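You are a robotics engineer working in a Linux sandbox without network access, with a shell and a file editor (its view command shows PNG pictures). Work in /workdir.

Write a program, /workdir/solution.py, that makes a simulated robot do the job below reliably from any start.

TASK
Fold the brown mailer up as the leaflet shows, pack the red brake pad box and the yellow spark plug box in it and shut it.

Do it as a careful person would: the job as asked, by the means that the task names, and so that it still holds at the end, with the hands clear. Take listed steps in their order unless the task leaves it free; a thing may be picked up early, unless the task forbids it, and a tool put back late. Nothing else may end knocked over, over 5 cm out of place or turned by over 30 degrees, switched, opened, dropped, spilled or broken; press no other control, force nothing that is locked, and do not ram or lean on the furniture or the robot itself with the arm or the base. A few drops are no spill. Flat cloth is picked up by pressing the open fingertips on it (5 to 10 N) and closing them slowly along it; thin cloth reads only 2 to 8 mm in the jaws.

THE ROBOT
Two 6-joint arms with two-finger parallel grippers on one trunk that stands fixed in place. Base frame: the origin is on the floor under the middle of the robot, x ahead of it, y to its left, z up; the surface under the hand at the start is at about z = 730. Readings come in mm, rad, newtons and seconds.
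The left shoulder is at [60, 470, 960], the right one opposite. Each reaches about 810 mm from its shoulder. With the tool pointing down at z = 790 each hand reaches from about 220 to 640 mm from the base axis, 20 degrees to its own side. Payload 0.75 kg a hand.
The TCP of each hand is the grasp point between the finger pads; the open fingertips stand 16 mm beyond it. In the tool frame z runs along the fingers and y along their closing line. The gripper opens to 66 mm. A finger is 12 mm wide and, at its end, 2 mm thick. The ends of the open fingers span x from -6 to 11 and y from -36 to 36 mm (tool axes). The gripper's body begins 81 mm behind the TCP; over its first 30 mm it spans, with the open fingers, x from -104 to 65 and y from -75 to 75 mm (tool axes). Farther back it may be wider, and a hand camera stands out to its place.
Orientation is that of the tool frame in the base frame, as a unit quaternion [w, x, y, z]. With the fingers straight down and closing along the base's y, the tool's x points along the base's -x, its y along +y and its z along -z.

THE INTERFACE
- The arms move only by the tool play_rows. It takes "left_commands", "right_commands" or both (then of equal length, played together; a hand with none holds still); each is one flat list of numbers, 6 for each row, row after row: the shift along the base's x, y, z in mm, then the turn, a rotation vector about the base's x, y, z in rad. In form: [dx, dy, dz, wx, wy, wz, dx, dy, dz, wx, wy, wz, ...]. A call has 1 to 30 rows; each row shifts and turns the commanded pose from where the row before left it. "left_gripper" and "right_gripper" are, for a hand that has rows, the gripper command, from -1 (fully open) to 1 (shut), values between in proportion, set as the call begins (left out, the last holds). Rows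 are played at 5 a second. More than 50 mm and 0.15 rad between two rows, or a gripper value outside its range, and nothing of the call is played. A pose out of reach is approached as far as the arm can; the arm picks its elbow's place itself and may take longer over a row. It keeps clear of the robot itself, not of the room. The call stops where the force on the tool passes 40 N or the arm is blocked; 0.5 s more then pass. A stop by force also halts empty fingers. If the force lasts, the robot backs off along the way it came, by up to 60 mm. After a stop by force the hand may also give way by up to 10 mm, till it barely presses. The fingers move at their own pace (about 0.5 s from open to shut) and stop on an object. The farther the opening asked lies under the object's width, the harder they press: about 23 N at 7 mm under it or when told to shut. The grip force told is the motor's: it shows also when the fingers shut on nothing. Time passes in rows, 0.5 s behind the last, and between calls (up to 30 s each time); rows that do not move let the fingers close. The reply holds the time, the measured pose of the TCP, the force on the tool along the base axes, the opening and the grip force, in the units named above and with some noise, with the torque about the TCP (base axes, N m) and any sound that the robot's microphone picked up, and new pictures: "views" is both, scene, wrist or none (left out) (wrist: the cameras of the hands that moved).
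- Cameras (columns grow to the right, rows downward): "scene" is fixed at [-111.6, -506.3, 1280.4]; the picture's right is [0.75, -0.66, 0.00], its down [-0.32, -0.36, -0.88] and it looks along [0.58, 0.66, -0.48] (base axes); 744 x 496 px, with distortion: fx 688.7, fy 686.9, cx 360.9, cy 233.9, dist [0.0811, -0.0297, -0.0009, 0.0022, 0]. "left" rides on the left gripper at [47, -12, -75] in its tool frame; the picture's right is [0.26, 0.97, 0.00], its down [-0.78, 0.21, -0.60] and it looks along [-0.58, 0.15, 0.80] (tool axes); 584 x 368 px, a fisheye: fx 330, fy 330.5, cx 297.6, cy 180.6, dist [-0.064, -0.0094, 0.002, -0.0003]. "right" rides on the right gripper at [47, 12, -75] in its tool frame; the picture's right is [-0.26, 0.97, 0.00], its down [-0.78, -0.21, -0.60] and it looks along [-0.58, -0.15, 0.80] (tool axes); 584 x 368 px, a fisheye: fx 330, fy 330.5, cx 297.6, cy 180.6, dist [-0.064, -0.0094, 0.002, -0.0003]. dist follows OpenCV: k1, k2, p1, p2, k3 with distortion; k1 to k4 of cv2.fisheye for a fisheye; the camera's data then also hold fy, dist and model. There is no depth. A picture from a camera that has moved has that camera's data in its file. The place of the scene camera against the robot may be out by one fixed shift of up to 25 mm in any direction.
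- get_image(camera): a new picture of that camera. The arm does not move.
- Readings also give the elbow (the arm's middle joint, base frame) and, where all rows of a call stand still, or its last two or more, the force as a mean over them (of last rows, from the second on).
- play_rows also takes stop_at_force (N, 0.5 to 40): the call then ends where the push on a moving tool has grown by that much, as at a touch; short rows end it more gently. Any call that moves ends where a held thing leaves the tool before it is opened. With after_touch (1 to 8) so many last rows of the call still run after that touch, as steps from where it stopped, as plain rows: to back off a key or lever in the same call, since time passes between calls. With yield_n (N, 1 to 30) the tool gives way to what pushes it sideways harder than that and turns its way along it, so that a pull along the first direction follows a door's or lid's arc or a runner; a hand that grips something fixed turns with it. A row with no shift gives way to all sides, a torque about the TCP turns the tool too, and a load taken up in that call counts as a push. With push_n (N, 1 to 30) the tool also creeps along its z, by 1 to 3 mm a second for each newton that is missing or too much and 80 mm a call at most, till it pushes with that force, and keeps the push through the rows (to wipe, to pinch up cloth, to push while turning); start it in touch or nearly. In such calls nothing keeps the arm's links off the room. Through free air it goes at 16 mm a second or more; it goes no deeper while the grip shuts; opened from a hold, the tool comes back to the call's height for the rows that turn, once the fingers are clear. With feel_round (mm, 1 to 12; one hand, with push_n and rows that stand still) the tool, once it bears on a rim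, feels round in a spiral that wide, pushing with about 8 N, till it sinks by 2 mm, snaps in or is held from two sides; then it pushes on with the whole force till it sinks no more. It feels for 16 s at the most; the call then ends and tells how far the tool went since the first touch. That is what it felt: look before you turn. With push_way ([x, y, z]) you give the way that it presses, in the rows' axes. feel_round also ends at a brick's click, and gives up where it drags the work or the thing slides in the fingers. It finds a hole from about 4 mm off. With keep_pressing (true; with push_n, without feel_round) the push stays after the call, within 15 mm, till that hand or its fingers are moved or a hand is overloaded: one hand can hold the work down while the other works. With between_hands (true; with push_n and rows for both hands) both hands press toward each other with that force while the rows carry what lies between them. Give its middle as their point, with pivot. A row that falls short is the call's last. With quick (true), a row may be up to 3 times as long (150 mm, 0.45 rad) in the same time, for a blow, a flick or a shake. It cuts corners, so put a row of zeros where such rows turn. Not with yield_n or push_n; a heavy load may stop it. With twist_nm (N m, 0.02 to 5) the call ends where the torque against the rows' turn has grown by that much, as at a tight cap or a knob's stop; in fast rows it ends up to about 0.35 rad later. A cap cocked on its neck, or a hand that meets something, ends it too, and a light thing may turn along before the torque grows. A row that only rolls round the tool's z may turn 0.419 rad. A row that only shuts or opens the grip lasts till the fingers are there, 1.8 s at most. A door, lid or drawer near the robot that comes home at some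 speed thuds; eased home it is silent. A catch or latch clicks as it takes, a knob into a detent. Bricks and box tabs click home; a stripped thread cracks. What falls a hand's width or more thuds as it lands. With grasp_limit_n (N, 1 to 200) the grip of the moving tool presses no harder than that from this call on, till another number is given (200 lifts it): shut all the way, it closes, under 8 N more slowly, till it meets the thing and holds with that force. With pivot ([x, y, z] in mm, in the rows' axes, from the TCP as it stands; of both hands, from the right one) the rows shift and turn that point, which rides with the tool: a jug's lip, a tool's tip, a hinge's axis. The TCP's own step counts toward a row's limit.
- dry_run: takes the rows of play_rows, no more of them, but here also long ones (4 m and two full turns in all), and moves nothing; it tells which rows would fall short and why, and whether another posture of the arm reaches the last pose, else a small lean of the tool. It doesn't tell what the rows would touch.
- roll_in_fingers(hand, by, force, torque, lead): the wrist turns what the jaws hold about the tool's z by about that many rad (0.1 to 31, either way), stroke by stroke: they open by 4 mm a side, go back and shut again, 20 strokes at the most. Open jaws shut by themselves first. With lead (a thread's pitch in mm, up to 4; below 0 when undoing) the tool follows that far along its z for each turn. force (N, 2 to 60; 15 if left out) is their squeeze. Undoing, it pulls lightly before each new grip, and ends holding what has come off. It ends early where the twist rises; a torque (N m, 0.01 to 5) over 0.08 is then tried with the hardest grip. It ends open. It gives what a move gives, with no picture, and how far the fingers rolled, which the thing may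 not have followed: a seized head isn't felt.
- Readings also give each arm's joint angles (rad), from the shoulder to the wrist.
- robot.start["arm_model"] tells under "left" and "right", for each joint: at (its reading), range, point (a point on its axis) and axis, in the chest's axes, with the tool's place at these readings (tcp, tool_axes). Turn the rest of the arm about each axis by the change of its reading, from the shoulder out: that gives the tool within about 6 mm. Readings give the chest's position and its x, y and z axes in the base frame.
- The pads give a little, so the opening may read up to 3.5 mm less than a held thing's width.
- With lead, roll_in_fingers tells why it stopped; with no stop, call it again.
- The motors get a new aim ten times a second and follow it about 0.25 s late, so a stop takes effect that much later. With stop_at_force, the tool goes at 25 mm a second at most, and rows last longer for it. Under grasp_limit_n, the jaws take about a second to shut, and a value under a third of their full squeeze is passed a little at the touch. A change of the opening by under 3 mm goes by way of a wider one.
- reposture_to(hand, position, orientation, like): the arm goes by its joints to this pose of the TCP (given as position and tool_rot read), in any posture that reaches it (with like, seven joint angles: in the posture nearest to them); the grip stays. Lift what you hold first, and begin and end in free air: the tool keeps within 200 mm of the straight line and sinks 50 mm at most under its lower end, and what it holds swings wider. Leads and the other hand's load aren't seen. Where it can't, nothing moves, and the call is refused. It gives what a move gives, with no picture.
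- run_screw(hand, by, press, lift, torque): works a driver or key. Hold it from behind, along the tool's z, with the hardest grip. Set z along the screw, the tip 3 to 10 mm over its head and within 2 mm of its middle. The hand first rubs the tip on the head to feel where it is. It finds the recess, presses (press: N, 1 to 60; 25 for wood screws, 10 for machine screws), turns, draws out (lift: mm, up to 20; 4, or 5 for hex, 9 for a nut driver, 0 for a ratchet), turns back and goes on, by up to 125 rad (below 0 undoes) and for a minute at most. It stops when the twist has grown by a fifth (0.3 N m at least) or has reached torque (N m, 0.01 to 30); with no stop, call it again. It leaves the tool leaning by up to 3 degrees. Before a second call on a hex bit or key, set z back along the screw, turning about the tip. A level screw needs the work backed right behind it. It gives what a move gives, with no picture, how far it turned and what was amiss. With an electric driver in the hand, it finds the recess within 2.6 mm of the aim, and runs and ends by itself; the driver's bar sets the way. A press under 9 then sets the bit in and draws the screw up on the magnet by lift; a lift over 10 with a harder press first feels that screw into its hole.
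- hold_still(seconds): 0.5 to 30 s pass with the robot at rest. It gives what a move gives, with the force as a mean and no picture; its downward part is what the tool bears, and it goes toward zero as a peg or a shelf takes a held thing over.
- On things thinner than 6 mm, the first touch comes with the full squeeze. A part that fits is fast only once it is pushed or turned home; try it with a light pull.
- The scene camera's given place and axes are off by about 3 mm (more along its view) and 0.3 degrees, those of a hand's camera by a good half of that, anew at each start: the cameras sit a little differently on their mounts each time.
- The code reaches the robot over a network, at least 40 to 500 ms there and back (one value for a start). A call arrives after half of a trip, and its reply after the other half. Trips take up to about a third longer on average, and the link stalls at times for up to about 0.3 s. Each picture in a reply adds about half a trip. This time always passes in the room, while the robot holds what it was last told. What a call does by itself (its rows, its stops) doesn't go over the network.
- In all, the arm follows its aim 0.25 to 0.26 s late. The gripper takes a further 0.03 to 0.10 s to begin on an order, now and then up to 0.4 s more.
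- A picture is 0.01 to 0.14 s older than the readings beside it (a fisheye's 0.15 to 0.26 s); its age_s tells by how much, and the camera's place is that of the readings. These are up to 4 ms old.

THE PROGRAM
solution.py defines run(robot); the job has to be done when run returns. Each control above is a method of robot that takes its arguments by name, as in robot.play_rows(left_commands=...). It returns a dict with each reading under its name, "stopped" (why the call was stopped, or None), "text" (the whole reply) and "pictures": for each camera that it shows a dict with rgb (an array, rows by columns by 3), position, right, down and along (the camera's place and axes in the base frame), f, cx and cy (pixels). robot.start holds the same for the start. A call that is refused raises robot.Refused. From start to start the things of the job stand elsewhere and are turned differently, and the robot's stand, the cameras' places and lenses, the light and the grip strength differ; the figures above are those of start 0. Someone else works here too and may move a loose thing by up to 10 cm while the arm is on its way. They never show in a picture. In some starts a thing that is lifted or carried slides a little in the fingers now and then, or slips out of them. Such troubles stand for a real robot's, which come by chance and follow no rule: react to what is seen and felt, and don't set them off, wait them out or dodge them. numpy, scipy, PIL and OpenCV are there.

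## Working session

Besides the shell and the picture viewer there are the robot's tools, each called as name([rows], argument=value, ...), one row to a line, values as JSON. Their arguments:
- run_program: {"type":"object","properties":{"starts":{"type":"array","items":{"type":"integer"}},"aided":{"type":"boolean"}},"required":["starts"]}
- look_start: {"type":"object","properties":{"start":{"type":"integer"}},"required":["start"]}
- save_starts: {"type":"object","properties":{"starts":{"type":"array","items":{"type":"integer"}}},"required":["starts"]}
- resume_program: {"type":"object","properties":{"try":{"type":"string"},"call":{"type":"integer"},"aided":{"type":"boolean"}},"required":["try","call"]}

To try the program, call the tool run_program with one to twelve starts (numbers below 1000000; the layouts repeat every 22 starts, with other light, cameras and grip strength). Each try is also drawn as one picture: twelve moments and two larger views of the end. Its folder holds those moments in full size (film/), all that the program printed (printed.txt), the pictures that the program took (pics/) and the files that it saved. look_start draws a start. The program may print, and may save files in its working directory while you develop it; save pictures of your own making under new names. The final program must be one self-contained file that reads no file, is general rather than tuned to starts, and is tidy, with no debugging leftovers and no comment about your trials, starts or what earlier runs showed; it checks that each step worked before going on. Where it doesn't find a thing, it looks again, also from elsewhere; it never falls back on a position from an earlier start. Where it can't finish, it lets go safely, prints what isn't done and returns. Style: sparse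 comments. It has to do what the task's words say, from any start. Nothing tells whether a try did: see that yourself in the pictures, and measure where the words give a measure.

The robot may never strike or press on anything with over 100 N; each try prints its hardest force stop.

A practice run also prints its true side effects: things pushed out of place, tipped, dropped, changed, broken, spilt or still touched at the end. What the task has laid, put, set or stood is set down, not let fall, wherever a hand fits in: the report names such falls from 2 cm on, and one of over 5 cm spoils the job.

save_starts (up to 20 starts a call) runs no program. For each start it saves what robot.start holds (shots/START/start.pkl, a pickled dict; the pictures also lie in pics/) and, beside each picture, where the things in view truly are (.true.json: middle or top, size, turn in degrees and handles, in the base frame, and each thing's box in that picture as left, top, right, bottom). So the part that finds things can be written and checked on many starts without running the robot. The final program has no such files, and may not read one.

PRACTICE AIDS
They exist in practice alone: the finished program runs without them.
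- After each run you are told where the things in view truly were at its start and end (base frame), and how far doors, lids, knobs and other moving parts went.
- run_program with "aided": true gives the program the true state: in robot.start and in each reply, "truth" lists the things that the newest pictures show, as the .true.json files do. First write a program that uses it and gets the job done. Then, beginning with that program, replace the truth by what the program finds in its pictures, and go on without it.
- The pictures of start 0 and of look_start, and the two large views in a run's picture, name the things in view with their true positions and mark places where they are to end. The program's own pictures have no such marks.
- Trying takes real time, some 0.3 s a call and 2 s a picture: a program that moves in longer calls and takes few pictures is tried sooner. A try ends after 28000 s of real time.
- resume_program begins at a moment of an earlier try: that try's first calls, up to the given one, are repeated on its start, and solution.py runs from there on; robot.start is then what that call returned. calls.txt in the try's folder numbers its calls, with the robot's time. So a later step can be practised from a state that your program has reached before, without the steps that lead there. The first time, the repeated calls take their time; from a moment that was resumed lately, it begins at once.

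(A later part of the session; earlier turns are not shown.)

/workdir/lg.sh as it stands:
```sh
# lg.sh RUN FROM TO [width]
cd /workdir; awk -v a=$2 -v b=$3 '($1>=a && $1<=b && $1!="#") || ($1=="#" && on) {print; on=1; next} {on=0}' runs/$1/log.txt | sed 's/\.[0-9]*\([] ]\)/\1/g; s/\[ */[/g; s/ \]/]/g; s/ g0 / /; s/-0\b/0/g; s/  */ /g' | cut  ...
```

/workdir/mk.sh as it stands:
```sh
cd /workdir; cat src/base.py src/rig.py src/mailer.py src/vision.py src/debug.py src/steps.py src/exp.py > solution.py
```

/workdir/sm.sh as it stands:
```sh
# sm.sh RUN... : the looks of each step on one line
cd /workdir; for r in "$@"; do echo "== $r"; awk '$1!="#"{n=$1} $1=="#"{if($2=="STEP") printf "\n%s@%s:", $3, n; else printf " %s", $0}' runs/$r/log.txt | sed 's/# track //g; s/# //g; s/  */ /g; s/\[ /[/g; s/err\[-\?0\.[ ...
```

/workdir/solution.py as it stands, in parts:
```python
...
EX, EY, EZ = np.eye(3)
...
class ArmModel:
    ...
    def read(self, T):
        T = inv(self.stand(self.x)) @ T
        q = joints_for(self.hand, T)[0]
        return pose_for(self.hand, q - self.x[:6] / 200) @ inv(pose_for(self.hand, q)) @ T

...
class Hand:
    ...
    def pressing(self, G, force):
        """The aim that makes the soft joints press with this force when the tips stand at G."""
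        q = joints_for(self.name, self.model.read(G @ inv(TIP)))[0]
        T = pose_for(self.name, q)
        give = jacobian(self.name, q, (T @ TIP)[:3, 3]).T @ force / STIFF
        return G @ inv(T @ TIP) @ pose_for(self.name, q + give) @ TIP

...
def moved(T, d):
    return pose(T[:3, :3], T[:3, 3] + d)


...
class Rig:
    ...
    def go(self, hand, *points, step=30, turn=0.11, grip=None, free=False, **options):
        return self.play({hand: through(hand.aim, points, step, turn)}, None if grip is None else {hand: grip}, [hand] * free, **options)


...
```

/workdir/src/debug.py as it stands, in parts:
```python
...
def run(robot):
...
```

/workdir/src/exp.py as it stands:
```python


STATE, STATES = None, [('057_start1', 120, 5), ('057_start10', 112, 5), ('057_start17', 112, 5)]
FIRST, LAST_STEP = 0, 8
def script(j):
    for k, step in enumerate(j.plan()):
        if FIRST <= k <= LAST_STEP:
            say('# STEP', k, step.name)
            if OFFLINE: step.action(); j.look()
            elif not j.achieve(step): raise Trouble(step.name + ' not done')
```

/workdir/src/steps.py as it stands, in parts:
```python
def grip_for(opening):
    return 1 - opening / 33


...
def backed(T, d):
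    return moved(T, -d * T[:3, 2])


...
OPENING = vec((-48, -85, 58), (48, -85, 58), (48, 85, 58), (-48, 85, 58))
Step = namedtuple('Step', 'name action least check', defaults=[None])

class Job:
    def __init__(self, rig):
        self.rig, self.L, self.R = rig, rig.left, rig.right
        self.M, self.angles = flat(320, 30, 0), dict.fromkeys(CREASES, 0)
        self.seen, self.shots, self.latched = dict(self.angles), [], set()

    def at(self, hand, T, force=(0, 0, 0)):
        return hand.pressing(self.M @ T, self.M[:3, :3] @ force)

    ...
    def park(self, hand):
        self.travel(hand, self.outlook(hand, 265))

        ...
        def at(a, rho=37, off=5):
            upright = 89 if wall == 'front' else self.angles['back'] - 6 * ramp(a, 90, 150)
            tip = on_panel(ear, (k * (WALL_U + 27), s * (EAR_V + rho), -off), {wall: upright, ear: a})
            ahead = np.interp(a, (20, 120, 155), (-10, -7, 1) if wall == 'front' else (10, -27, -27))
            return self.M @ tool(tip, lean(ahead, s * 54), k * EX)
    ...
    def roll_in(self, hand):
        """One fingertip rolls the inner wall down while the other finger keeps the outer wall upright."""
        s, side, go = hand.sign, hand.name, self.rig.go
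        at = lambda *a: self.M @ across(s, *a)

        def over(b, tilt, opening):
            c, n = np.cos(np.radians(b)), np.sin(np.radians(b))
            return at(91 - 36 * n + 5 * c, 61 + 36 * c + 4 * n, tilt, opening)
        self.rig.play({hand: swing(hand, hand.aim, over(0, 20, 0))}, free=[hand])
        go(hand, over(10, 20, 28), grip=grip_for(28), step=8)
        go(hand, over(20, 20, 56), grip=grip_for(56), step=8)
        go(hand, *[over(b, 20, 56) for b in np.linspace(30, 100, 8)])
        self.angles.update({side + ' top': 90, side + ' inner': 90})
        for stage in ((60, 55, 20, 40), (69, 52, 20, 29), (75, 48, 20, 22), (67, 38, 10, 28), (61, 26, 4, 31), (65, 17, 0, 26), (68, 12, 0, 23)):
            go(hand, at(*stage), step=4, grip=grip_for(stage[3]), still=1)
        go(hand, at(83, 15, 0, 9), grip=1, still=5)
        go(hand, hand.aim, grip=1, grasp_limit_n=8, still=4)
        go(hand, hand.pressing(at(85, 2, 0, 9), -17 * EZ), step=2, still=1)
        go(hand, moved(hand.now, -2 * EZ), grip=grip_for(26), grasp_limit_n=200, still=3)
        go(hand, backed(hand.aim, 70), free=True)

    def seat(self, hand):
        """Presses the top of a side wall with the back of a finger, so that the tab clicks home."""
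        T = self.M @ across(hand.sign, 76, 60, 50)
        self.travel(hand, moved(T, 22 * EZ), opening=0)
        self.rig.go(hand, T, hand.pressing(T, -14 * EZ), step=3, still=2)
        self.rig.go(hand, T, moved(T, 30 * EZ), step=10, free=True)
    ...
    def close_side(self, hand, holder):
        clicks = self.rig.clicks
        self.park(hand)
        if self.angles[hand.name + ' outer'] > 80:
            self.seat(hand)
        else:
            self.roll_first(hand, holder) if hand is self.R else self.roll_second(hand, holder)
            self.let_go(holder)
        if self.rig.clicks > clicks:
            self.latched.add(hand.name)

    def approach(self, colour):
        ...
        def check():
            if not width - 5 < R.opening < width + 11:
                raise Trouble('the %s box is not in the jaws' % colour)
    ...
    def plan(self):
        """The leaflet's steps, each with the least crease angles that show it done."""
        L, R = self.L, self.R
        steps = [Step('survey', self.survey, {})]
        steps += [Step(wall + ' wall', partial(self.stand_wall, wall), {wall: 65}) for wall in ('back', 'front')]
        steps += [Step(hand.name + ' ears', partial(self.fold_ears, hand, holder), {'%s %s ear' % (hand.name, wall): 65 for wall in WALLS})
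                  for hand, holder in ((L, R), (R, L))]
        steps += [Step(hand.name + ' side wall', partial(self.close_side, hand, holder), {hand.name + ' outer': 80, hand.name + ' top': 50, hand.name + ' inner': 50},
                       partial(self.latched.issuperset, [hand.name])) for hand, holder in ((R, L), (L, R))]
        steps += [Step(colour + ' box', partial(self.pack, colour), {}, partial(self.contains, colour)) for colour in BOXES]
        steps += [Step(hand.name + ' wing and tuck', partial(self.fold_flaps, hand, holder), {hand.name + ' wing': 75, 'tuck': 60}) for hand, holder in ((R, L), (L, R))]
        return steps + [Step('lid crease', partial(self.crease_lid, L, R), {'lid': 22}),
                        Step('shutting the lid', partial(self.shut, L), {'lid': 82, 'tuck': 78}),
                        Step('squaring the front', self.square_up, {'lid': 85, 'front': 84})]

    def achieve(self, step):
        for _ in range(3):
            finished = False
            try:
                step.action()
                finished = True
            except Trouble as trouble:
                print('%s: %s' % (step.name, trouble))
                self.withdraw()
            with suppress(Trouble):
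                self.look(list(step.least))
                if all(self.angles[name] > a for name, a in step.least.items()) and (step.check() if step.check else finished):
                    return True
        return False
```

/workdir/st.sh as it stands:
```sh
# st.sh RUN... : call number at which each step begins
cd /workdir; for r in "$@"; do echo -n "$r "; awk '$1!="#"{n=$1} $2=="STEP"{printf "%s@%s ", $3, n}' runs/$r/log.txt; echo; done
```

```bash
cd /workdir && sh lg.sh 059_start17 178 188 220; sh lg.sh 058_start1 146 156 200;  sh lg.sh 058_start1 204 232 130
```

```text
178 roll_in l [3 81 21] d[5 3 4] F[-5 8 4] o27 g2 M371,42,731 -5 t0 lfe=90 li=61 lt=96
179 roll_in l [2 83 20] d[0 0 0] F[-1 0 0] o37 stopped in row 3 (left hand): the held thing left the tool; the commanded p li=63 lo=88 lt=90
180 roll_in l [2 82 15] d[5 2 3] F[-3 6 10] o25 g6 F=85 li=66 lo=89 lt=95
181 roll_in l [2 90 15] d[5 1 1] F[6 -5 -2] o8 g18 M371,41,732 -5 t0 li=110 lt=71 ri=90 rt=90
182 roll_in l [2 90 15] d[5 1 1] F[6 -5 -3] o8 g18 M370,41,732 -5 t0
183 roll_in l [0 90 3] d[13 -9 20] F[1 -1 27] o9 g8 heard:click M368,42,731 -4 t0 li=96 lt=84
184 roll_in l [0 94 3] d[0 0 0] F[-3 3 2] o18 stopped in row 2 (left hand): the force on the tool passed its limit at 49 rt=91
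185 withdraw l [0 94 3] d[0 0 0] F[1 0 0] o30 
186 withdraw l [-16 97 107] d[-1 3 -5] F[1 0 -6] o30 
187 withdraw r [1 -90 37] d[0 0 0] F[2 3 0] o26 ri=89 rt=90
188 withdraw r [-13 -93 140] d[-1 -3 -6] F[2 0 -6] o26 
146 roll_in r [7 -82 18] d[0 1 1] F[-5 -8 3] o26 g1 M371,37,732 -5 t0 ri=63
147 roll_in r [7 -82 16] d[0 2 4] F[1 3 9] o24 g4 M371,37,731 -5 t0 ri=66
148 roll_in r [7 -89 17] d[0 4 3] F[2 5 -6] o8 g33 M370,37,732 -5 t0 ri=110 rt=70
149 roll_in r [7 -89 17] d[-1 4 3] F[7 12 -3] o9 g9 
150 roll_in r [2 -89 1] d[12 18 23] F[6 8 17] o9 g9 M370,37,731 -5 t0 ri=106 rt=74
151 roll_in r [5 -92 2] d[3 -2 3] F[-1 -4 -1] o26 M370,38,732 -5 t0 ri=104
152 roll_in r [-11 -96 63] d[-1 -4 -5] F[6 9 -6] o26 rt=75
153 seat r [-50 -88 125] d[-1 0 0] F[8 7 -5] o0 g25 ri=103 rt=76
154 seat r [7 -83 84] d[0 -2 3] F[-5 -5 4] o0 g25 
155 seat r [7 -79 58] d[8 19 27] F[4 7 17] o0 g26 heard:click M369,38,731 -4 t0 ri=88 rt=91
156 seat r [7 -80 86] d[-1 1 -3] F[6 6 -8] o0 g25 M369,38,732 -4 t0
204 look r [-29 -176 190] d[1 -2 1] F[7 10 -1] o66 
# track q0.93
# M [372 39 -4] err[0 0 0] F=86/86 B=90/91 lo=89/90 lt=90/95 li=90/84
# STEP 7 red box
205 park l [-30 264 189] d[1 0 0] F[9 -4 0] o66 
206 approach r [27 -332 161] d[-1 -1 2] F[8 6 -1] o66 
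# find_box (array([486 , -222.8, 68]), (70, 46, 22))
207 approach r [133 -252 64] d[1 1 1] F[-9 -8 2] o66 
# find_box (array([485.9, -223 , 68]), (70, 46, 22))
208 pack r [134 -252 53] d[2 2 4] F[1 2 3] o62 
209 pack r [134 -252 12] d[2 1 3] F[-7 -6 3] o62 
210 pack r [133 -254 8] d[1 0 -1] F[0 0 5] o46 g17 
211 pack r [128 -256 86] d[-4 -2 -7] F[2 2 -6] o46 g16 
212 pack r [-17 -41 106] d[1 -5 -3] F[-4 -13 -1] o46 g16 
213 pack r [1 -32 23] d[-2 3 3] F[-1 -3 2] o46 g16 
214 pack r [2 -40 14] d[-1 2 -1] F[6 18 -5] o46 g17 M373,41,731 -4 t0
215 pack r [2 -40 12] d[-1 0 -3] F[6 17 -6] o52 M372,39,732 -4 t0
216 pack r [-19 -34 104] d[-1 0 -6] F[1 2 -5] o52 
217 look r [-30 -174 192] d[0 -1 2] F[6 9 -2] o66 
218 look l [-28 175 188] d[0 -1 -1] F[-6 5 -2] o66 
# track q0.90
# M [371 38 -3] err[0 0 0] F=86/86 B=90/91
# STEP 8 yellow box
219 park l [-31 264 190] d[0 0 0] F[8 -4 0] o66 
220 approach r [29 -329 159] d[1 0 0] F[9 6 0] o66 
# find_box (array([563.1, -142 , 160]), (86, 24, 22))
221 approach r [203 -164 69] d[0 3 6] F[1 0 4] o66 
# find_box (array([562.5, -141 , 161]), (86, 24, 22))
222 pack r [201 -168 47] d[-1 -2 -2] F[-4 -3 3] o39 
223 pack r [201 -168 8] d[0 -2 -1] F[-10 -8 4] o39 
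224 pack r [201 -165 7] d[0 1 -1] F[9 8 0] o24 g16 
225 pack r [199 -166 86] d[-3 0 -7] F[2 0 -6] o24 g16 
226 pack r [37 -146 148] d[-1 0 -6] F[8 9 -3] o24 g16 
227 pack r [-33 32 108] d[-3 0 -1] F[-5 -13 1] o24 g16 
228 pack r [-8 33 21] d[0 0 1] F[-6 -13 4] o24 g16 
229 pack r [-7 29 14] d[1 2 0] F[6 15 -4] o24 g16 M372,40,731 -4 t0 B=91 lid=-2
230 pack r [-1 28 13] d[3 1 -1] F[5 11 -5] o31 M367,39,731 -4 t0 B=88 F=85
231 pack r [-25 33 104] d[1 0 -5] F[1 1 -6] o31 
232 look r [-24 -175 192] d[1 -1 2] F[1 2 4] o66 
```

```bash
cd /workdir && python3 - <<'E'
s=open('src/steps.py').read()
def rep(a,b):
    global s
    assert s.count(a)==1,a
    s=s.replace(a,b)
rep('''        go(hand, at(83, 15, 0, 9), grip=1, still=5)
        go(hand, hand.aim, grip=1, grasp_limit_n=8, still=4)
        go(hand, hand.pressing(at(85, 2, 0, 9), -17 * EZ), step=2, still=1)
        go(hand, moved(hand.now, -2 * EZ), grip=grip_for(26), grasp_limit_n=200, still=3)
        go(hand, backed(hand.aim, 70), free=True)
''','''        go(hand, at(83, 15, 0, 9), grip=1, still=5)
        for again in (True, False):
            go(hand, hand.aim, grip=1, grasp_limit_n=8, still=4)
            go(hand, hand.pressing(at(85, 3, 0, 9), -16 * EZ), step=2, still=1)
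            go(hand, hand.now, step=8, still=1)
            if side in self.clicked() or not again:
                break
            go(hand, hand.aim, at(84, 18, 0, 9), grip=grip_for(13), step=4)
        go(hand, hand.aim, grip=grip_for(26), grasp_limit_n=200, still=3)
        go(hand, backed(hand.aim, 70), free=True)
''')
s=s.replace("side in self.clicked() or not again","self.latched(side) or not again")
rep('''        clicks = self.rig.clicks
        self.park(hand)
''','''        self.clicks_before.setdefault(hand.name, self.rig.clicks)
        self.park(hand)
''')
rep('''        if self.rig.clicks > clicks:
            self.latched.add(hand.name)
''','''
    def latched(self, side):
        return self.rig.clicks > self.clicks_before[side]
''')
rep("self.seen, self.shots, self.latched = dict(self.angles), [], set()","self.seen, self.shots, self.clicks_before, self.edge = dict(self.angles), [], {}, None")
rep("partial(self.latched.issuperset, [hand.name]))","partial(self.latched, hand.name))")
rep("Step('survey', self.survey, {})","Step('survey', self.survey, {}, lambda: self.edge is not None)")
rep("{'lid': 85, 'front': 84}","{'lid': 82, 'front': 84}")
rep("defaults=[None]","defaults=[lambda: True]")
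rep('''            finished = False
            try:
                step.action()
                finished = True
''','''            try:
                step.action()
''')
rep("(step.check() if step.check else finished)","step.check()")
open('src/steps.py','w').write(s)
E
sed -i "s/^STATE, STATES = .*/STATE, STATES = None, []/; s/^FIRST, LAST_STEP = .*/FIRST, LAST_STEP = 0, 99/" src/exp.py; sh mk.sh; python3 tmp/off.py 19; cp solution.py tmp/sol_060.py
```

```text
take_ear<943 [l limit2 5 @19 x1]
fold_ear<1025 [l d405/left_wing 4 @19 x1] [r d405/right_wing 4 @19 x1]
both<1062 [r d405/tuck -9 @19 x1]
roll_in<1104 [r eye/right_wing 1 @19 x1]
seat<1105 [r eye/right_wing 4 @19 x1]
roll_in<1111 [hands rail/rail 18 @19 x1]
pack<1321 [r rail/lid 0 @19 x1]
fold_wing<1210 [r rail/right_wing 4 @19 x1] [l rail/left_wing 4 @19 x1]
square_up<1321 [l wrist 14 @19 x1]
time 712
```

run_program(starts=[110,113,114,115,117,118,119,121,122,124,129,130], aided=true)

```text
start 110: the program ran to its end; ended at 938 s after 332 calls; force stops 0; side effects: none; picture: runs/060_start110/film.png
truly, at the start (base frame, mm): brown mailer middle [326.0, 69.0, 731.0], turned -91.0 degrees; red brake pad box middle [545.0, -132.0, 741.0], turned -55.0 degrees; brown mailer inside top [330.0, 69.0, 733.0], turned -91.0 degrees; yellow spark plug box middle [529.0, -232.0, 741.0], turned 115.0 degrees; brown mailer left back ear middle [408.0, 180.0, 731.0], turned to 0.0 degrees (shut 90.0, open 0.0); brown mailer left outer wall middle [330.0, 192.0, 731.0], turned to -0.0 degrees (shut 90.0, open 0.0); round orange lens middle [405.0, -300.0, 754.0], turned -90.0 degrees; brown mailer left wall top middle [330.0, 224.0, 731.0], turned to -0.0 degrees (shut 90.0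, open 0.0); brown mailer back wall middle [407.0, 67.0, 731.0], turned to -0.0 degrees (shut 90.0, open 0.0); brown mailer left lid wing middle [489.0, 168.0, 731.0], turned to 0.0 degrees (shut 90.0, open 0.0); brown mailer left inner wall middle [331.0, 256.0, 731.0], turned to -0.0 degrees (shut 90.0, open 0.0); brown mailer lid middle [486.0, 65.0, 731.0], turned to -0.0 degrees (shut 90.0, open 0.0); brown mailer left front ear middle [250.0, 184.0, 731.0], turned to -0.0 degrees (shut 90.0, open 0.0); round orange lens middle [305.0, -300.0, 754.0], turned -90.0 degrees; brown mailer front wall middle [246.0, 71.0, 731.0], turned to 0.0 degrees (shut 90.0, open 0.0); chrome reflector bowl middle [370.0, -385.0, 741.0], turned -90.0 degrees
truly, at the end (base frame, mm): brown mailer right wall top middle [364.0, -62.0, 789.0], turned to 94.2 degrees (shut 90.0, open 0.0); brown mailer left wall top middle [382.0, 118.0, 789.0], turned to 93.6 degrees (shut 90.0, open 0.0); brown mailer right outer wall middle [364.0, -65.0, 761.0], turned to 89.5 degrees (shut 90.0, open 0.0); brown mailer right lid wing middle [367.0, -54.0, 766.0], turned to 88.9 degrees (shut 90.0, open 0.0); brown mailer left outer wall middle [382.0, 121.0, 761.0], turned to 89.5 degrees (shut 90.0, open 0.0); brown mailer left lid wing middle [383.0, 110.0, 766.0], turned to 88.9 degrees (shut 90.0, open 0.0); brown mailer right inner wall middle [365.0, -58.0, 761.0], turned to 85.1 degrees (shut 90.0, open 0.0); brown mailer left inner wall middle [381.0, 114.0, 761.0], turned to 85.7 degrees (shut 90.0, open 0.0); blue jet kit box middle [342.0, -197.0, 739.0], turned -74.0 degrees; brown mailer lid middle [374.0, 28.0, 787.0], turned to 92.4 degrees (shut 90.0, open 0.0); round orange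 lens middle [305.0, -300.0, 754.0], turned -90.0 degrees; brown mailer front wall middle [322.0, 33.0, 760.0], turned to 90.3 degrees (shut 90.0, open 0.0); brown mailer tuck flap middle [325.0, 33.0, 759.0], turned to 87.1 degrees (shut 90.0, open 0.0); round orange lens middle [405.0, -300.0, 754.0], turned -90.0 degrees; brown mailer back wall middle [424.0, 23.0, 761.0], turned to 90.3 degrees (shut 90.0, open 0.0); chrome reflector bowl middle [370.0, -385.0, 741.0], turned -90.0 degrees
truly, parts that move: brown mailer left back ear turns from 90 (shut) to 0 (open) degrees: 0 at the start, -15.2 to 152.3 on the way, 89.4 at the end; brown mailer left outer wall turns from 90 (shut) to 0 (open) degrees: -0 at the start, -0.2 to 90.5 on the way, 89.5 at the end; brown mailer left wall top turns from 90 (shut) to 0 (open) degrees: -0 at the start, -0 to 98.7 on the way, 93.6 at the end; brown mailer back wall turns from 90 (shut) to 0 (open) degrees: -0 at the start, -0 to 141.4 on the way, 90.3 at the end; brown mailer left lid wing turns from 90 (shut) to 0 (open) degrees: 0 at the start, -1.3 to 155.1 on the way, 88.9 at the end; brown mailer left inner wall turns from 90 (shut) to 0 (open) degrees: -0 at the start, -0 to 109.7 on the way, 85.7 at the end; brown mailer lid turns from 90 (shut) to 0 (open) degrees: -0 at the start, -4.4 to 92.4 on the way, 92.4 at the end; brown mailer left front ear turns from 90 (shut) to 0 (open) degrees: -0 at the start, -15.2 to 155 on the way, 89.4 at the end

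start 113: the program ran to its end; ended at 1045 s after 347 calls; force stops 0; side effects: none; picture: runs/060_start113/film.png
truly, at the start (base frame, mm): brown mailer middle [323.0, -30.0, 731.0], turned -67.0 degrees; red brake pad box middle [560.0, -139.0, 741.0], turned -157.0 degrees; brown mailer inside top [327.0, -28.0, 733.0], turned -67.0 degrees; yellow spark plug box middle [463.0, -170.0, 741.0], turned -171.0 degrees; round orange lens middle [305.0, -300.0, 754.0], turned -90.0 degrees; round orange lens middle [405.0, -300.0, 754.0], turned -90.0 degrees; blue jet kit box middle [287.0, -232.0, 739.0], turned -84.0 degrees; brown mailer right inner wall middle [395.0, -201.0, 731.0], turned to -0.0 degrees (shut 90.0, open 0.0); brown mailer left outer wall middle [275.0, 83.0, 731.0], turned to -0.0 degrees (shut 90.0, open 0.0); brown mailer right wall top middle [383.0, -172.0, 731.0], turned to -0.0 degrees (shut 90.0, open 0.0); brown mailer left wall top middle [263.0, 113.0, 731.0], turned to -0.0 degrees (shut 90.0, open 0.0); brown mailer right outer wall middle [371.0, -143.0, 731.0], turned to -0.0 degrees (shut 90.0, open 0.0); brown mailer right front ear middle [294.0, -164.0, 731.0], turned to -0.0 degrees (shut 90.0, open 0.0); brown mailer left front ear middle [206.0, 43.0, 731.0], turned to -0.0 degrees (shut 90.0, open 0.0); brown mailer left back ear middle [352.0, 105.0, 731.0], turned to 0.0 degrees (shut 90.0, open 0.0); brown mailer left inner wall middle [250.0, 142.0, 731.0], turned to -0.0 degrees (shut 90.0, open 0.0)
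truly, at the end (base frame, mm): brown mailer right wall top middle [359.0, -57.0, 789.0], turned to 94.2 degrees (shut 90.0, open 0.0); brown mailer left wall top middle [385.0, 122.0, 789.0], turned to 93.1 degrees (shut 90.0, open 0.0); brown mailer right outer wall middle [358.0, -60.0, 761.0], turned to 89.5 degrees (shut 90.0, open 0.0); brown mailer right lid wing middle [362.0, -48.0, 766.0], turned to 93.0 degrees (shut 90.0, open 0.0); brown mailer right inner wall middle [359.0, -53.0, 761.0], turned to 85.1 degrees (shut 90.0, open 0.0); brown mailer left outer wall middle [385.0, 125.0, 761.0], turned to 89.5 degrees (shut 90.0, open 0.0); brown mailer left lid wing middle [386.0, 114.0, 766.0], turned to 88.9 degrees (shut 90.0, open 0.0); brown mailer left inner wall middle [384.0, 118.0, 761.0], turned to 86.2 degrees (shut 90.0, open 0.0); blue jet kit box middle [287.0, -232.0, 739.0], turned -84.0 degrees; brown mailer lid middle [373.0, 32.0, 787.0], turned to 92.9 degrees (shut 90.0, open 0.0); round orange lens middle [305.0, -300.0, 754.0], turned -90.0 degrees; brown mailer front wall middle [321.0, 40.0, 760.0], turned to 90.8 degrees (shut 90.0, open 0.0); brown mailer tuck flap middle [324.0, 39.0, 759.0], turned to 86.5 degrees (shut 90.0, open 0.0); round orange lens middle [405.0, -300.0, 754.0], turned -90.0 degrees; brown mailer back wall middle [423.0, 25.0, 761.0], turned to 89.7 degrees (shut 90.0, open 0.0); chrome reflector bowl middle [370.0, -385.0, 741.0], turned -90.0 degrees
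truly, parts that move: brown mailer right inner wall turns from 90 (shut) to 0 (open) degrees: -0 at the start, -0.1 to 108.9 on the way, 85.1 at the end; brown mailer left outer wall turns from 90 (shut) to 0 (open) degrees: -0 at the start, -0.2 to 90.4 on the way, 89.5 at the end; brown mailer right wall top turns from 90 (shut) to 0 (open) degrees: -0 at the start, -0.1 to 97.5 on the way, 94.2 at the end; brown mailer left wall top turns from 90 (shut) to 0 (open) degrees: -0 at the start, -0.1 to 98.4 on the way, 93.1 at the end; brown mailer right outer wall turns from 90 (shut) to 0 (open) degrees: -0 at the start, -0.1 to 90.4 on the way, 89.5 at the end; brown mailer right front ear turns from 90 (shut) to 0 (open) degrees: -0 at the start, -13.5 to 151.1 on the way, 89.5 at the end; brown mailer left front ear turns from 90 (shut) to 0 (open) degrees: -0 at the start, -14.3 to 154.1 on the way, 89.4 at the end; brown mailer left back ear turns from 90 (shut) to 0 (open) degrees: 0 at the start, -15.8 to 151.8 on the way, 89.4 at the end

start 114: the program ran to its end; ended at 1014 s after 326 calls; force stops 0; side effects: none; picture: runs/060_start114/film.png
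truly, at the start (base frame, mm): brown mailer middle [306.0, 24.0, 731.0], turned -98.0 degrees; red brake pad box middle [545.0, -137.0, 741.0], turned 14.0 degrees; brown mailer inside top [310.0, 24.0, 733.0], turned -98.0 degrees; yellow spark plug box middle [524.0, -251.0, 741.0], turned 76.0 degrees; brown mailer left back ear middle [400.0, 124.0, 731.0], turned to 0.0 degrees (shut 90.0, open 0.0); brown mailer back wall middle [386.0, 13.0, 731.0], turned to -0.0 degrees (shut 90.0, open 0.0); brown mailer left lid wing middle [479.0, 103.0, 731.0], turned to 0.0 degrees (shut 90.0, open 0.0); brown mailer lid middle [464.0, 1.0, 731.0], turned to -0.0 degrees (shut 90.0, open 0.0); brown mailer left outer wall middle [324.0, 146.0, 731.0], turned to -0.0 degrees (shut 90.0, open 0.0); brown mailer left wall top middle [328.0, 178.0, 731.0], turned to -0.0 degrees (shut 90.0, open 0.0); brown mailer tuck flap middle [538.0, -9.0, 731.0], turned to -0.0 degrees (shut 90.0, open 0.0); brown mailer left inner wall middle [333.0, 209.0, 731.0], turned to -0.0 degrees (shut 90.0, open 0.0); brown mailer right back ear middle [368.0, -98.0, 731.0], turned to 0.0 degrees (shut 90.0, open 0.0); brown mailer right lid wing middle [449.0, -101.0, 731.0], turned to 0.0 degrees (shut 90.0, open 0.0); brown mailer left front ear middle [244.0, 147.0, 731.0], turned to -0.0 degrees (shut 90.0, open 0.0); brown mailer front wall middle [226.0, 36.0, 731.0], turned to 0.0 degrees (shut 90.0, open 0.0)
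truly, at the end (base frame, mm): brown mailer left wall top middle [379.0, 117.0, 789.0], turned to 93.0 degrees (shut 90.0, open 0.0); brown mailer right wall top middle [363.0, -62.0, 789.0], turned to 93.6 degrees (shut 90.0, open 0.0); brown mailer left outer wall middle [379.0, 121.0, 761.0], turned to 89.5 degrees (shut 90.0, open 0.0); brown mailer left lid wing middle [380.0, 108.0, 766.0], turned to 92.9 degrees (shut 90.0, open 0.0); brown mailer right outer wall middle [362.0, -66.0, 761.0], turned to 89.5 degrees (shut 90.0, open 0.0); brown mailer left inner wall middle [379.0, 114.0, 761.0], turned to 86.3 degrees (shut 90.0, open 0.0); brown mailer right lid wing middle [365.0, -54.0, 766.0], turned to 91.9 degrees (shut 90.0, open 0.0); brown mailer right inner wall middle [363.0, -58.0, 761.0], turned to 85.7 degrees (shut 90.0, open 0.0); blue jet kit box middle [324.0, -230.0, 739.0], turned -90.0 degrees; brown mailer lid middle [372.0, 27.0, 787.0], turned to 92.2 degrees (shut 90.0, open 0.0); round orange lens middle [305.0, -300.0, 754.0], turned -90.0 degrees; brown mailer front wall middle [319.0, 32.0, 760.0], turned to 90.0 degrees (shut 90.0, open 0.0); brown mailer tuck flap middle [322.0, 32.0, 759.0], turned to 87.3 degrees (shut 90.0, open 0.0); round orange lens middle [405.0, -300.0, 754.0], turned -90.0 degrees; brown mailer back wall middle [422.0, 23.0, 761.0], turned to 90.5 degrees (shut 90.0, open 0.0); chrome reflector bowl middle [370.0, -385.0, 741.0], turned -90.0 degrees
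truly, parts that move: brown mailer left back ear turns from 90 (shut) to 0 (open) degrees: 0 at the start, -14.5 to 145.3 on the way, 89.4 at the end; brown mailer back wall turns from 90 (shut) to 0 (open) degrees: -0 at the start, -0 to 140.3 on the way, 90.5 at the end; brown mailer left lid wing turns from 90 (shut) to 0 (open) degrees: 0 at the start, -1.3 to 157.7 on the way, 92.9 at the end; brown mailer lid turns from 90 (shut) to 0 (open) degrees: -0 at the start, -5.1 to 92.2 on the way, 92.2 at the end; brown mailer left outer wall turns from 90 (shut) to 0 (open) degrees: -0 at the start, -0 to 90.4 on the way, 89.5 at the end; brown mailer left wall top turns from 90 (shut) to 0 (open) degrees: -0 at the start, -0.7 to 95.4 on the way, 93 at the end; brown mailer tuck flap turns from 90 (shut) to 0 (open) degrees: -0 at the start, -0 to 126.1 on the way, 87.3 at the end; brown mailer left inner wall turns from 90 (shut) to 0 (open) degrees: -0 at the start, -0.5 to 109.6 on the way, 86.3 at the end

start 115: the program ran to its end; ended at 964 s after 345 calls; force stops 0; side effects: none; picture: runs/060_start115/film.png
truly, at the start (base frame, mm): brown mailer middle [373.0, 16.0, 731.0], turned -99.0 degrees; red brake pad box middle [581.0, -272.0, 741.0], turned -174.0 degrees; brown mailer inside top [377.0, 15.0, 733.0], turned -99.0 degrees; yellow spark plug box middle [513.0, -260.0, 741.0], turned 8.0 degrees; round orange lens middle [355.0, -350.0, 754.0], turned -90.0 degrees; brown mailer front wall middle [294.0, 29.0, 731.0], turned to 0.0 degrees (shut 90.0, open 0.0); blue jet kit box middle [433.0, -234.0, 739.0], turned -92.0 degrees; round orange lens middle [455.0, -350.0, 754.0], turned -90.0 degrees; brown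 mailer right inner wall middle [343.0, -168.0, 731.0], turned to -0.0 degrees (shut 90.0, open 0.0); brown mailer left front ear middle [313.0, 139.0, 731.0], turned to -0.0 degrees (shut 90.0, open 0.0); brown mailer right wall top middle [348.0, -137.0, 731.0], turned to -0.0 degrees (shut 90.0, open 0.0); brown mailer right front ear middle [277.0, -82.0, 731.0], turned to -0.0 degrees (shut 90.0, open 0.0); brown mailer right outer wall middle [353.0, -105.0, 731.0], turned to -0.0 degrees (shut 90.0, open 0.0); brown mailer left outer wall middle [393.0, 137.0, 731.0], turned to -0.0 degrees (shut 90.0, open 0.0); brown mailer right back ear middle [433.0, -108.0, 731.0], turned to 0.0 degrees (shut 90.0, open 0.0); brown mailer back wall middle [453.0, 3.0, 731.0], turned to -0.0 degrees (shut 90.0, open 0.0)
truly, at the end (base frame, mm): brown mailer left wall top middle [393.0, 116.0, 789.0], turned to 93.4 degrees (shut 90.0, open 0.0); brown mailer right wall top middle [363.0, -62.0, 789.0], turned to 92.5 degrees (shut 90.0, open 0.0); brown mailer left outer wall middle [394.0, 120.0, 761.0], turned to 89.5 degrees (shut 90.0, open 0.0); brown mailer left lid wing middle [393.0, 108.0, 766.0], turned to 90.9 degrees (shut 90.0, open 0.0); brown mailer left inner wall middle [393.0, 113.0, 761.0], turned to 85.9 degrees (shut 90.0, open 0.0); brown mailer right outer wall middle [362.0, -65.0, 761.0], turned to 89.5 degrees (shut 90.0, open 0.0); brown mailer right lid wing middle [366.0, -54.0, 766.0], turned to 89.3 degrees (shut 90.0, open 0.0); brown mailer right inner wall middle [364.0, -58.0, 761.0], turned to 86.8 degrees (shut 90.0, open 0.0); brown mailer lid middle [379.0, 27.0, 787.0], turned to 92.0 degrees (shut 90.0, open 0.0); brown mailer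 front wall middle [327.0, 36.0, 760.0], turned to 89.8 degrees (shut 90.0, open 0.0); brown mailer tuck flap middle [330.0, 36.0, 759.0], turned to 87.5 degrees (shut 90.0, open 0.0); blue jet kit box middle [433.0, -234.0, 739.0], turned -92.0 degrees; brown mailer back wall middle [428.0, 19.0, 761.0], turned to 90.7 degrees (shut 90.0, open 0.0); round orange lens middle [355.0, -350.0, 754.0], turned -90.0 degrees; round orange lens middle [455.0, -350.0, 754.0], turned -90.0 degrees; chrome reflector bowl middle [420.0, -435.0, 741.0], turned -90.0 degrees
truly, parts that move: brown mailer front wall turns from 90 (shut) to 0 (open) degrees: 0 at the start, 0 to 140.3 on the way, 89.8 at the end; brown mailer right inner wall turns from 90 (shut) to 0 (open) degrees: -0 at the start, -0.1 to 109.6 on the way, 86.8 at the end; brown mailer left front ear turns from 90 (shut) to 0 (open) degrees: -0 at the start, -14.4 to 157.8 on the way, 89.4 at the end; brown mailer right wall top turns from 90 (shut) to 0 (open) degrees: -0 at the start, -0.1 to 97.9 on the way, 92.5 at the end; brown mailer right front ear turns from 90 (shut) to 0 (open) degrees: -0 at the start, -11.9 to 148.8 on the way, 89.4 at the end; brown mailer right outer wall turns from 90 (shut) to 0 (open) degrees: -0 at the start, -0 to 90.4 on the way, 89.5 at the end; brown mailer left outer wall turns from 90 (shut) to 0 (open) degrees: -0 at the start, -1.8 to 90.4 on the way, 89.5 at the end; brown mailer right back ear turns from 90 (shut) to 0 (open) degrees: 0 at the start, -1.2 to 141.8 on the way, 89.4 at the end

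start 117: the program ran to its end; ended at 681 s after 218 calls; force stops 2, the hardest at 40 N; side effects: none; picture: runs/060_start117/film.png
truly, at the start (base frame, mm): brown mailer middle [352.0, 57.0, 731.0], turned -106.0 degrees; red brake pad box middle [576.0, -151.0, 741.0], turned -166.0 degrees; brown mailer inside top [356.0, 56.0, 733.0], turned -106.0 degrees; yellow spark plug box middle [377.0, -223.0, 741.0], turned -118.0 degrees; brown mailer front wall middle [275.0, 79.0, 731.0], turned to 0.0 degrees (shut 90.0, open 0.0); brown mailer left front ear middle [308.0, 187.0, 731.0], turned to -0.0 degrees (shut 90.0, open 0.0); brown mailer left outer wall middle [387.0, 174.0, 731.0], turned to -0.0 degrees (shut 90.0, open 0.0); brown mailer left wall top middle [396.0, 205.0, 731.0], turned to -0.0 degrees (shut 90.0, open 0.0); brown mailer back wall middle [430.0, 34.0, 731.0], turned to -0.0 degrees (shut 90.0, open 0.0); brown mailer left back ear middle [460.0, 142.0, 731.0], turned to 0.0 degrees (shut 90.0, open 0.0); brown mailer left inner wall middle [405.0, 235.0, 731.0], turned to -0.0 degrees (shut 90.0, open 0.0); brown mailer right front ear middle [245.0, -29.0, 731.0], turned to -0.0 degrees (shut 90.0, open 0.0); brown mailer right outer wall middle [318.0, -61.0, 731.0], turned to -0.0 degrees (shut 90.0, open 0.0); brown mailer right inner wall middle [300.0, -122.0, 731.0], turned to -0.0 degrees (shut 90.0, open 0.0); brown mailer right back ear middle [396.0, -73.0, 731.0], turned to 0.0 degrees (shut 90.0, open 0.0); blue jet kit box middle [262.0, -205.0, 739.0], turned -110.0 degrees
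truly, at the end (base frame, mm): brown mailer middle [372.0, 40.0, 731.0], turned -93.0 degrees; red brake pad box middle [576.0, -151.0, 741.0], turned -166.0 degrees; brown mailer inside top [375.0, 40.0, 733.0], turned -93.0 degrees; yellow spark plug box middle [377.0, -223.0, 741.0], turned -118.0 degrees; brown mailer left lid wing middle [443.0, 139.0, 839.0], turned to 1.4 degrees (shut 90.0, open 0.0); brown mailer right lid wing middle [432.0, -67.0, 839.0], turned to -1.2 degrees (shut 90.0, open 0.0); brown mailer right inner wall middle [366.0, -63.0, 793.0], turned to 73.2 degrees (shut 90.0, open 0.0); brown mailer right wall top middle [365.0, -89.0, 781.0], turned to 35.4 degrees (shut 90.0, open 0.0); brown mailer left front ear middle [344.0, 131.0, 761.0], turned to 91.5 degrees (shut 90.0, open 0.0); brown mailer tuck flap middle [448.0, 36.0, 913.0], turned to 0.0 degrees (shut 90.0, open 0.0); brown mailer right outer wall middle [365.0, -71.0, 755.0], turned to 52.0 degrees (shut 90.0, open 0.0); brown mailer left back ear middle [409.0, 128.0, 762.0], turned to 88.3 degrees (shut 90.0, open 0.0); brown mailer right front ear middle [335.0, -47.0, 761.0], turned to 92.6 degrees (shut 90.0, open 0.0); brown mailer right back ear middle [399.0, -54.0, 762.0], turned to 83.8 degrees (shut 90.0, open 0.0); brown mailer left inner wall middle [382.0, 226.0, 733.0], turned to 1.0 degrees (shut 90.0, open 0.0); brown mailer left wall top middle [380.0, 194.0, 732.0], turned to 0.9 degrees (shut 90.0, open 0.0)
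truly, parts that move: brown mailer front wall turns from 90 (shut) to 0 (open) degrees: 0 at the start, 0 to 140.4 on the way, 83.6 at the end; brown mailer left front ear turns from 90 (shut) to 0 (open) degrees: -0 at the start, -13.9 to 154 on the way, 91.5 at the end; brown mailer left outer wall turns from 90 (shut) to 0 (open) degrees: -0 at the start, -0.2 to 8.6 on the way, 0 at the end; brown mailer left wall top turns from 90 (shut) to 0 (open) degrees: -0 at the start, -0.3 to 3.1 on the way, 0.9 at the end; brown mailer back wall turns from 90 (shut) to 0 (open) degrees: -0 at the start, -0 to 140.8 on the way, 82.3 at the end; brown mailer left back ear turns from 90 (shut) to 0 (open) degrees: 0 at the start, -14.5 to 149 on the way, 88.3 at the end; brown mailer left inner wall turns from 90 (shut) to 0 (open) degrees: -0 at the start, -0.1 to 2.6 on the way, 1 at the end; brown mailer right front ear turns from 90 (shut) to 0 (open) degrees: -0 at the start, -12.2 to 155.5 on the way, 92.6 at the end
right side wall: stopped in row 2 (right hand): the force on the tool passed its limit at 40 N (the readings are from after the stop); the commanded pose is now the measured one
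right side wall: stopped in row 4 (right hand): the force on the tool passed its limit at 40 N (the readings are from after the stop); the commanded pose is now the measured one
trouble right side wall not done 219

start 118: the program ran to its end; ended at 1024 s after 357 calls; force stops 0; side effects: none; picture: runs/060_start118/film.png
truly, at the start (base frame, mm): brown mailer middle [373.0, 20.0, 731.0], turned -67.0 degrees; red brake pad box middle [546.0, -182.0, 741.0], turned -101.0 degrees; brown mailer inside top [377.0, 21.0, 733.0], turned -67.0 degrees; yellow spark plug box middle [381.0, -216.0, 741.0], turned -84.0 degrees; brown mailer back wall middle [447.0, 51.0, 731.0], turned to -0.0 degrees (shut 90.0, open 0.0); brown mailer left back ear middle [402.0, 154.0, 731.0], turned to 0.0 degrees (shut 90.0, open 0.0); round orange lens middle [405.0, -300.0, 754.0], turned -90.0 degrees; brown mailer left outer wall middle [326.0, 133.0, 731.0], turned to -0.0 degrees (shut 90.0, open 0.0); brown mailer left lid wing middle [480.0, 177.0, 731.0], turned to 0.0 degrees (shut 90.0, open 0.0); brown mailer left wall top middle [313.0, 162.0, 731.0], turned to -0.0 degrees (shut 90.0, open 0.0); brown mailer lid middle [520.0, 82.0, 731.0], turned to -0.0 degrees (shut 90.0, open 0.0); brown mailer left inner wall middle [301.0, 191.0, 731.0], turned to -0.0 degrees (shut 90.0, open 0.0); brown mailer front wall middle [299.0, -12.0, 731.0], turned to 0.0 degrees (shut 90.0, open 0.0); brown mailer left front ear middle [257.0, 92.0, 731.0], turned to -0.0 degrees (shut 90.0, open 0.0); chrome reflector bowl middle [370.0, -385.0, 741.0], turned -90.0 degrees; round orange lens middle [305.0, -300.0, 754.0], turned -90.0 degrees
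truly, at the end (base frame, mm): brown mailer middle [394.0, 24.0, 731.0], turned -107.0 degrees; red brake pad box middle [386.0, -17.0, 744.0], turned -107.0 degrees; brown mailer inside top [397.0, 23.0, 733.0], turned -107.0 degrees; yellow spark plug box middle [395.0, 52.0, 744.0], turned -16.0 degrees; brown mailer right lid wing middle [367.0, -54.0, 801.0], turned to 88.9 degrees (shut 90.0, open 0.0); brown mailer right wall top middle [367.0, -62.0, 789.0], turned to 93.9 degrees (shut 90.0, open 0.0); brown mailer left lid wing middle [414.0, 104.0, 801.0], turned to 90.4 degrees (shut 90.0, open 0.0); brown mailer left wall top middle [420.0, 111.0, 789.0], turned to 93.4 degrees (shut 90.0, open 0.0); brown mailer right outer wall middle [366.0, -65.0, 761.0], turned to 89.6 degrees (shut 90.0, open 0.0); brown mailer tuck flap middle [341.0, 40.0, 837.0], turned to 59.4 degrees (shut 90.0, open 0.0); brown mailer left outer wall middle [421.0, 114.0, 761.0], turned to 89.5 degrees (shut 90.0, open 0.0); brown mailer lid middle [403.0, 22.0, 818.0], turned to 53.3 degrees (shut 90.0, open 0.0); blue jet kit box middle [289.0, -208.0, 739.0], turned -69.0 degrees; round orange lens middle [305.0, -300.0, 754.0], turned -90.0 degrees; brown mailer front wall middle [345.0, 39.0, 760.0], turned to 91.3 degrees (shut 90.0, open 0.0); round orange lens middle [405.0, -300.0, 754.0], turned -90.0 degrees
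truly, parts that move: brown mailer back wall turns from 90 (shut) to 0 (open) degrees: -0 at the start, -0 to 140.9 on the way, 91.3 at the end; brown mailer left back ear turns from 90 (shut) to 0 (open) degrees: 0 at the start, -14.7 to 147.6 on the way, 89.5 at the end; brown mailer left outer wall turns from 90 (shut) to 0 (open) degrees: -0 at the start, -0 to 90.4 on the way, 89.5 at the end; brown mailer left lid wing turns from 90 (shut) to 0 (open) degrees: 0 at the start, -1.2 to 153.4 on the way, 90.4 at the end; brown mailer left wall top turns from 90 (shut) to 0 (open) degrees: -0 at the start, -0 to 98.1 on the way, 93.4 at the end; brown mailer lid turns from 90 (shut) to 0 (open) degrees: -0 at the start, -6.7 to 86.6 on the way, 53.3 at the end; brown mailer left inner wall turns from 90 (shut) to 0 (open) degrees: -0 at the start, -0 to 109.7 on the way, 85.8 at the end; brown mailer front wall turns from 90 (shut) to 0 (open) degrees: 0 at the start, 0 to 140.5 on the way, 91.3 at the end
trouble shutting the lid not done 358

start 119: the program ran to its end; ended at 1004 s after 326 calls; force stops 0; side effects: none; picture: runs/060_start119/film.png
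truly, at the start (base frame, mm): brown mailer middle [350.0, 63.0, 731.0], turned -94.0 degrees; red brake pad box middle [478.0, -182.0, 741.0], turned 84.0 degrees; brown mailer inside top [354.0, 63.0, 733.0], turned -94.0 degrees; yellow spark plug box middle [553.0, -260.0, 741.0], turned 178.0 degrees; brown mailer left back ear middle [436.0, 170.0, 731.0], turned to 0.0 degrees (shut 90.0, open 0.0); round orange lens middle [405.0, -300.0, 754.0], turned -90.0 degrees; brown mailer back wall middle [430.0, 57.0, 731.0], turned to -0.0 degrees (shut 90.0, open 0.0); brown mailer left outer wall middle [358.0, 185.0, 731.0], turned to -0.0 degrees (shut 90.0, open 0.0); brown mailer right inner wall middle [337.0, -123.0, 731.0], turned to -0.0 degrees (shut 90.0, open 0.0); round orange lens middle [305.0, -300.0, 754.0], turned -90.0 degrees; brown mailer left wall top middle [360.0, 217.0, 731.0], turned to -0.0 degrees (shut 90.0, open 0.0); brown mailer right wall top middle [339.0, -92.0, 731.0], turned to -0.0 degrees (shut 90.0, open 0.0); blue jet kit box middle [277.0, -230.0, 739.0], turned -86.0 degrees; brown mailer left lid wing middle [516.0, 155.0, 731.0], turned to 0.0 degrees (shut 90.0, open 0.0); brown mailer lid middle [509.0, 52.0, 731.0], turned to -0.0 degrees (shut 90.0, open 0.0); brown mailer left inner wall middle [363.0, 249.0, 731.0], turned to -0.0 degrees (shut 90.0, open 0.0)
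truly, at the end (base frame, mm): brown mailer right wall top middle [360.0, -60.0, 789.0], turned to 91.6 degrees (shut 90.0, open 0.0); brown mailer left wall top middle [380.0, 119.0, 789.0], turned to 93.4 degrees (shut 90.0, open 0.0); brown mailer right outer wall middle [360.0, -63.0, 761.0], turned to 89.5 degrees (shut 90.0, open 0.0); brown mailer right lid wing middle [362.0, -51.0, 766.0], turned to 91.6 degrees (shut 90.0, open 0.0); brown mailer left outer wall middle [380.0, 123.0, 761.0], turned to 89.5 degrees (shut 90.0, open 0.0); brown mailer left lid wing middle [380.0, 112.0, 766.0], turned to 88.9 degrees (shut 90.0, open 0.0); brown mailer right inner wall middle [361.0, -56.0, 761.0], turned to 87.7 degrees (shut 90.0, open 0.0); brown mailer left inner wall middle [379.0, 116.0, 761.0], turned to 85.9 degrees (shut 90.0, open 0.0); blue jet kit box middle [277.0, -230.0, 739.0], turned -86.0 degrees; brown mailer lid middle [371.0, 30.0, 787.0], turned to 91.7 degrees (shut 90.0, open 0.0); round orange lens middle [305.0, -300.0, 754.0], turned -90.0 degrees; brown mailer front wall middle [319.0, 35.0, 760.0], turned to 89.5 degrees (shut 90.0, open 0.0); brown mailer tuck flap middle [322.0, 35.0, 759.0], turned to 87.8 degrees (shut 90.0, open 0.0); round orange lens middle [405.0, -300.0, 754.0], turned -90.0 degrees; brown mailer back wall middle [421.0, 24.0, 761.0], turned to 91.0 degrees (shut 90.0, open 0.0); chrome reflector bowl middle [370.0, -385.0, 741.0], turned -90.0 degrees
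truly, parts that move: brown mailer left back ear turns from 90 (shut) to 0 (open) degrees: 0 at the start, -14.4 to 150.5 on the way, 89.5 at the end; brown mailer back wall turns from 90 (shut) to 0 (open) degrees: -0 at the start, -0 to 140.4 on the way, 91 at the end; brown mailer left outer wall turns from 90 (shut) to 0 (open) degrees: -0 at the start, -0.1 to 90.4 on the way, 89.5 at the end; brown mailer right inner wall turns from 90 (shut) to 0 (open) degrees: -0 at the start, -0.1 to 112.4 on the way, 87.7 at the end; brown mailer left wall top turns from 90 (shut) to 0 (open) degrees: -0 at the start, -0 to 97.8 on the way, 93.4 at the end; brown mailer right wall top turns from 90 (shut) to 0 (open) degrees: -0 at the start, -0 to 94.9 on the way, 91.6 at the end; brown mailer left lid wing turns from 90 (shut) to 0 (open) degrees: 0 at the start, -1.2 to 154.2 on the way, 88.9 at the end; brown mailer lid turns from 90 (shut) to 0 (open) degrees: -0 at the start, -4 to 91.7 on the way, 91.7 at the end

start 121: the program ran to its end; ended at 805 s after 277 calls; force stops 0; side effects: none; picture: runs/060_start121/film.png
truly, at the start (base frame, mm): brown mailer middle [355.0, 57.0, 731.0], turned -97.0 degrees; red brake pad box middle [532.0, -159.0, 741.0], turned -160.0 degrees; brown mailer inside top [359.0, 57.0, 733.0], turned -97.0 degrees; yellow spark plug box middle [492.0, -270.0, 741.0], turned -110.0 degrees; round orange lens middle [405.0, -300.0, 754.0], turned -90.0 degrees; round orange lens middle [305.0, -300.0, 754.0], turned -90.0 degrees; brown mailer front wall middle [275.0, 67.0, 731.0], turned to 0.0 degrees (shut 90.0, open 0.0); chrome reflector bowl middle [370.0, -385.0, 741.0], turned -90.0 degrees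; brown mailer back wall middle [435.0, 48.0, 731.0], turned to -0.0 degrees (shut 90.0, open 0.0); black lamp housing middle [485.0, -435.0, 744.0], turned -90.0 degrees; brown mailer left outer wall middle [369.0, 179.0, 731.0], turned to -0.0 degrees (shut 90.0, open 0.0); brown mailer left front ear middle [289.0, 178.0, 731.0], turned to -0.0 degrees (shut 90.0, open 0.0); brown mailer left back ear middle [447.0, 160.0, 731.0], turned to 0.0 degrees (shut 90.0, open 0.0); brown mailer right outer wall middle [341.0, -64.0, 731.0], turned to -0.0 degrees (shut 90.0, open 0.0); brown mailer left wall top middle [373.0, 211.0, 731.0], turned to -0.0 degrees (shut 90.0, open 0.0); brown mailer right front ear middle [264.0, -45.0, 731.0], turned to -0.0 degrees (shut 90.0, open 0.0)
truly, at the end (base frame, mm): brown mailer middle [373.0, 32.0, 731.0], turned -95.0 degrees; red brake pad box middle [532.0, -159.0, 741.0], turned -160.0 degrees; brown mailer inside top [377.0, 31.0, 733.0], turned -95.0 degrees; yellow spark plug box middle [492.0, -270.0, 741.0], turned -110.0 degrees; brown mailer left lid wing middle [443.0, 129.0, 839.0], turned to -0.8 degrees (shut 90.0, open 0.0); brown mailer right lid wing middle [426.0, -76.0, 839.0], turned to -0.0 degrees (shut 90.0, open 0.0); brown mailer right wall top middle [366.0, -58.0, 789.0], turned to 92.9 degrees (shut 90.0, open 0.0); brown mailer left inner wall middle [388.0, 209.0, 757.0], turned to -0.2 degrees (shut 90.0, open 0.0); brown mailer left front ear middle [352.0, 126.0, 759.0], turned to 83.7 degrees (shut 90.0, open 0.0); brown mailer right outer wall middle [365.0, -61.0, 761.0], turned to 89.5 degrees (shut 90.0, open 0.0); brown mailer left back ear middle [415.0, 129.0, 761.0], turned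 to 63.1 degrees (shut 90.0, open 0.0); brown mailer tuck flap middle [442.0, 26.0, 914.0], turned to -0.0 degrees (shut 90.0, open 0.0); brown mailer left wall top middle [386.0, 185.0, 737.0], turned to 37.3 degrees (shut 90.0, open 0.0); brown mailer right inner wall middle [366.0, -54.0, 761.0], turned to 86.4 degrees (shut 90.0, open 0.0); brown mailer right back ear middle [397.0, -61.0, 761.0], turned to 89.4 degrees (shut 90.0, open 0.0); brown mailer left outer wall middle [383.0, 154.0, 733.0], turned to 3.0 degrees (shut 90.0, open 0.0)
truly, parts that move: brown mailer front wall turns from 90 (shut) to 0 (open) degrees: 0 at the start, 0 to 141 on the way, 91.3 at the end; brown mailer back wall turns from 90 (shut) to 0 (open) degrees: -0 at the start, -0 to 141.4 on the way, 84.8 at the end; brown mailer left outer wall turns from 90 (shut) to 0 (open) degrees: -0 at the start, -0 to 16.5 on the way, 3 at the end; brown mailer left front ear turns from 90 (shut) to 0 (open) degrees: -0 at the start, -14.8 to 155.4 on the way, 83.7 at the end; brown mailer left back ear turns from 90 (shut) to 0 (open) degrees: 0 at the start, -15.2 to 107.9 on the way, 63.1 at the end; brown mailer right outer wall turns from 90 (shut) to 0 (open) degrees: -0 at the start, -0 to 90.4 on the way, 89.5 at the end; brown mailer left wall top turns from 90 (shut) to 0 (open) degrees: -0 at the start, -0.7 to 44.2 on the way, 37.3 at the end; brown mailer right front ear turns from 90 (shut) to 0 (open) degrees: -0 at the start, -13.8 to 149.2 on the way, 89.4 at the end
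trouble left side wall not done 278

start 122: the program ran to its end; ended at 352 s after 114 calls; force stops 0; side effects: mailer on the floor; picture: runs/060_start122/film.png
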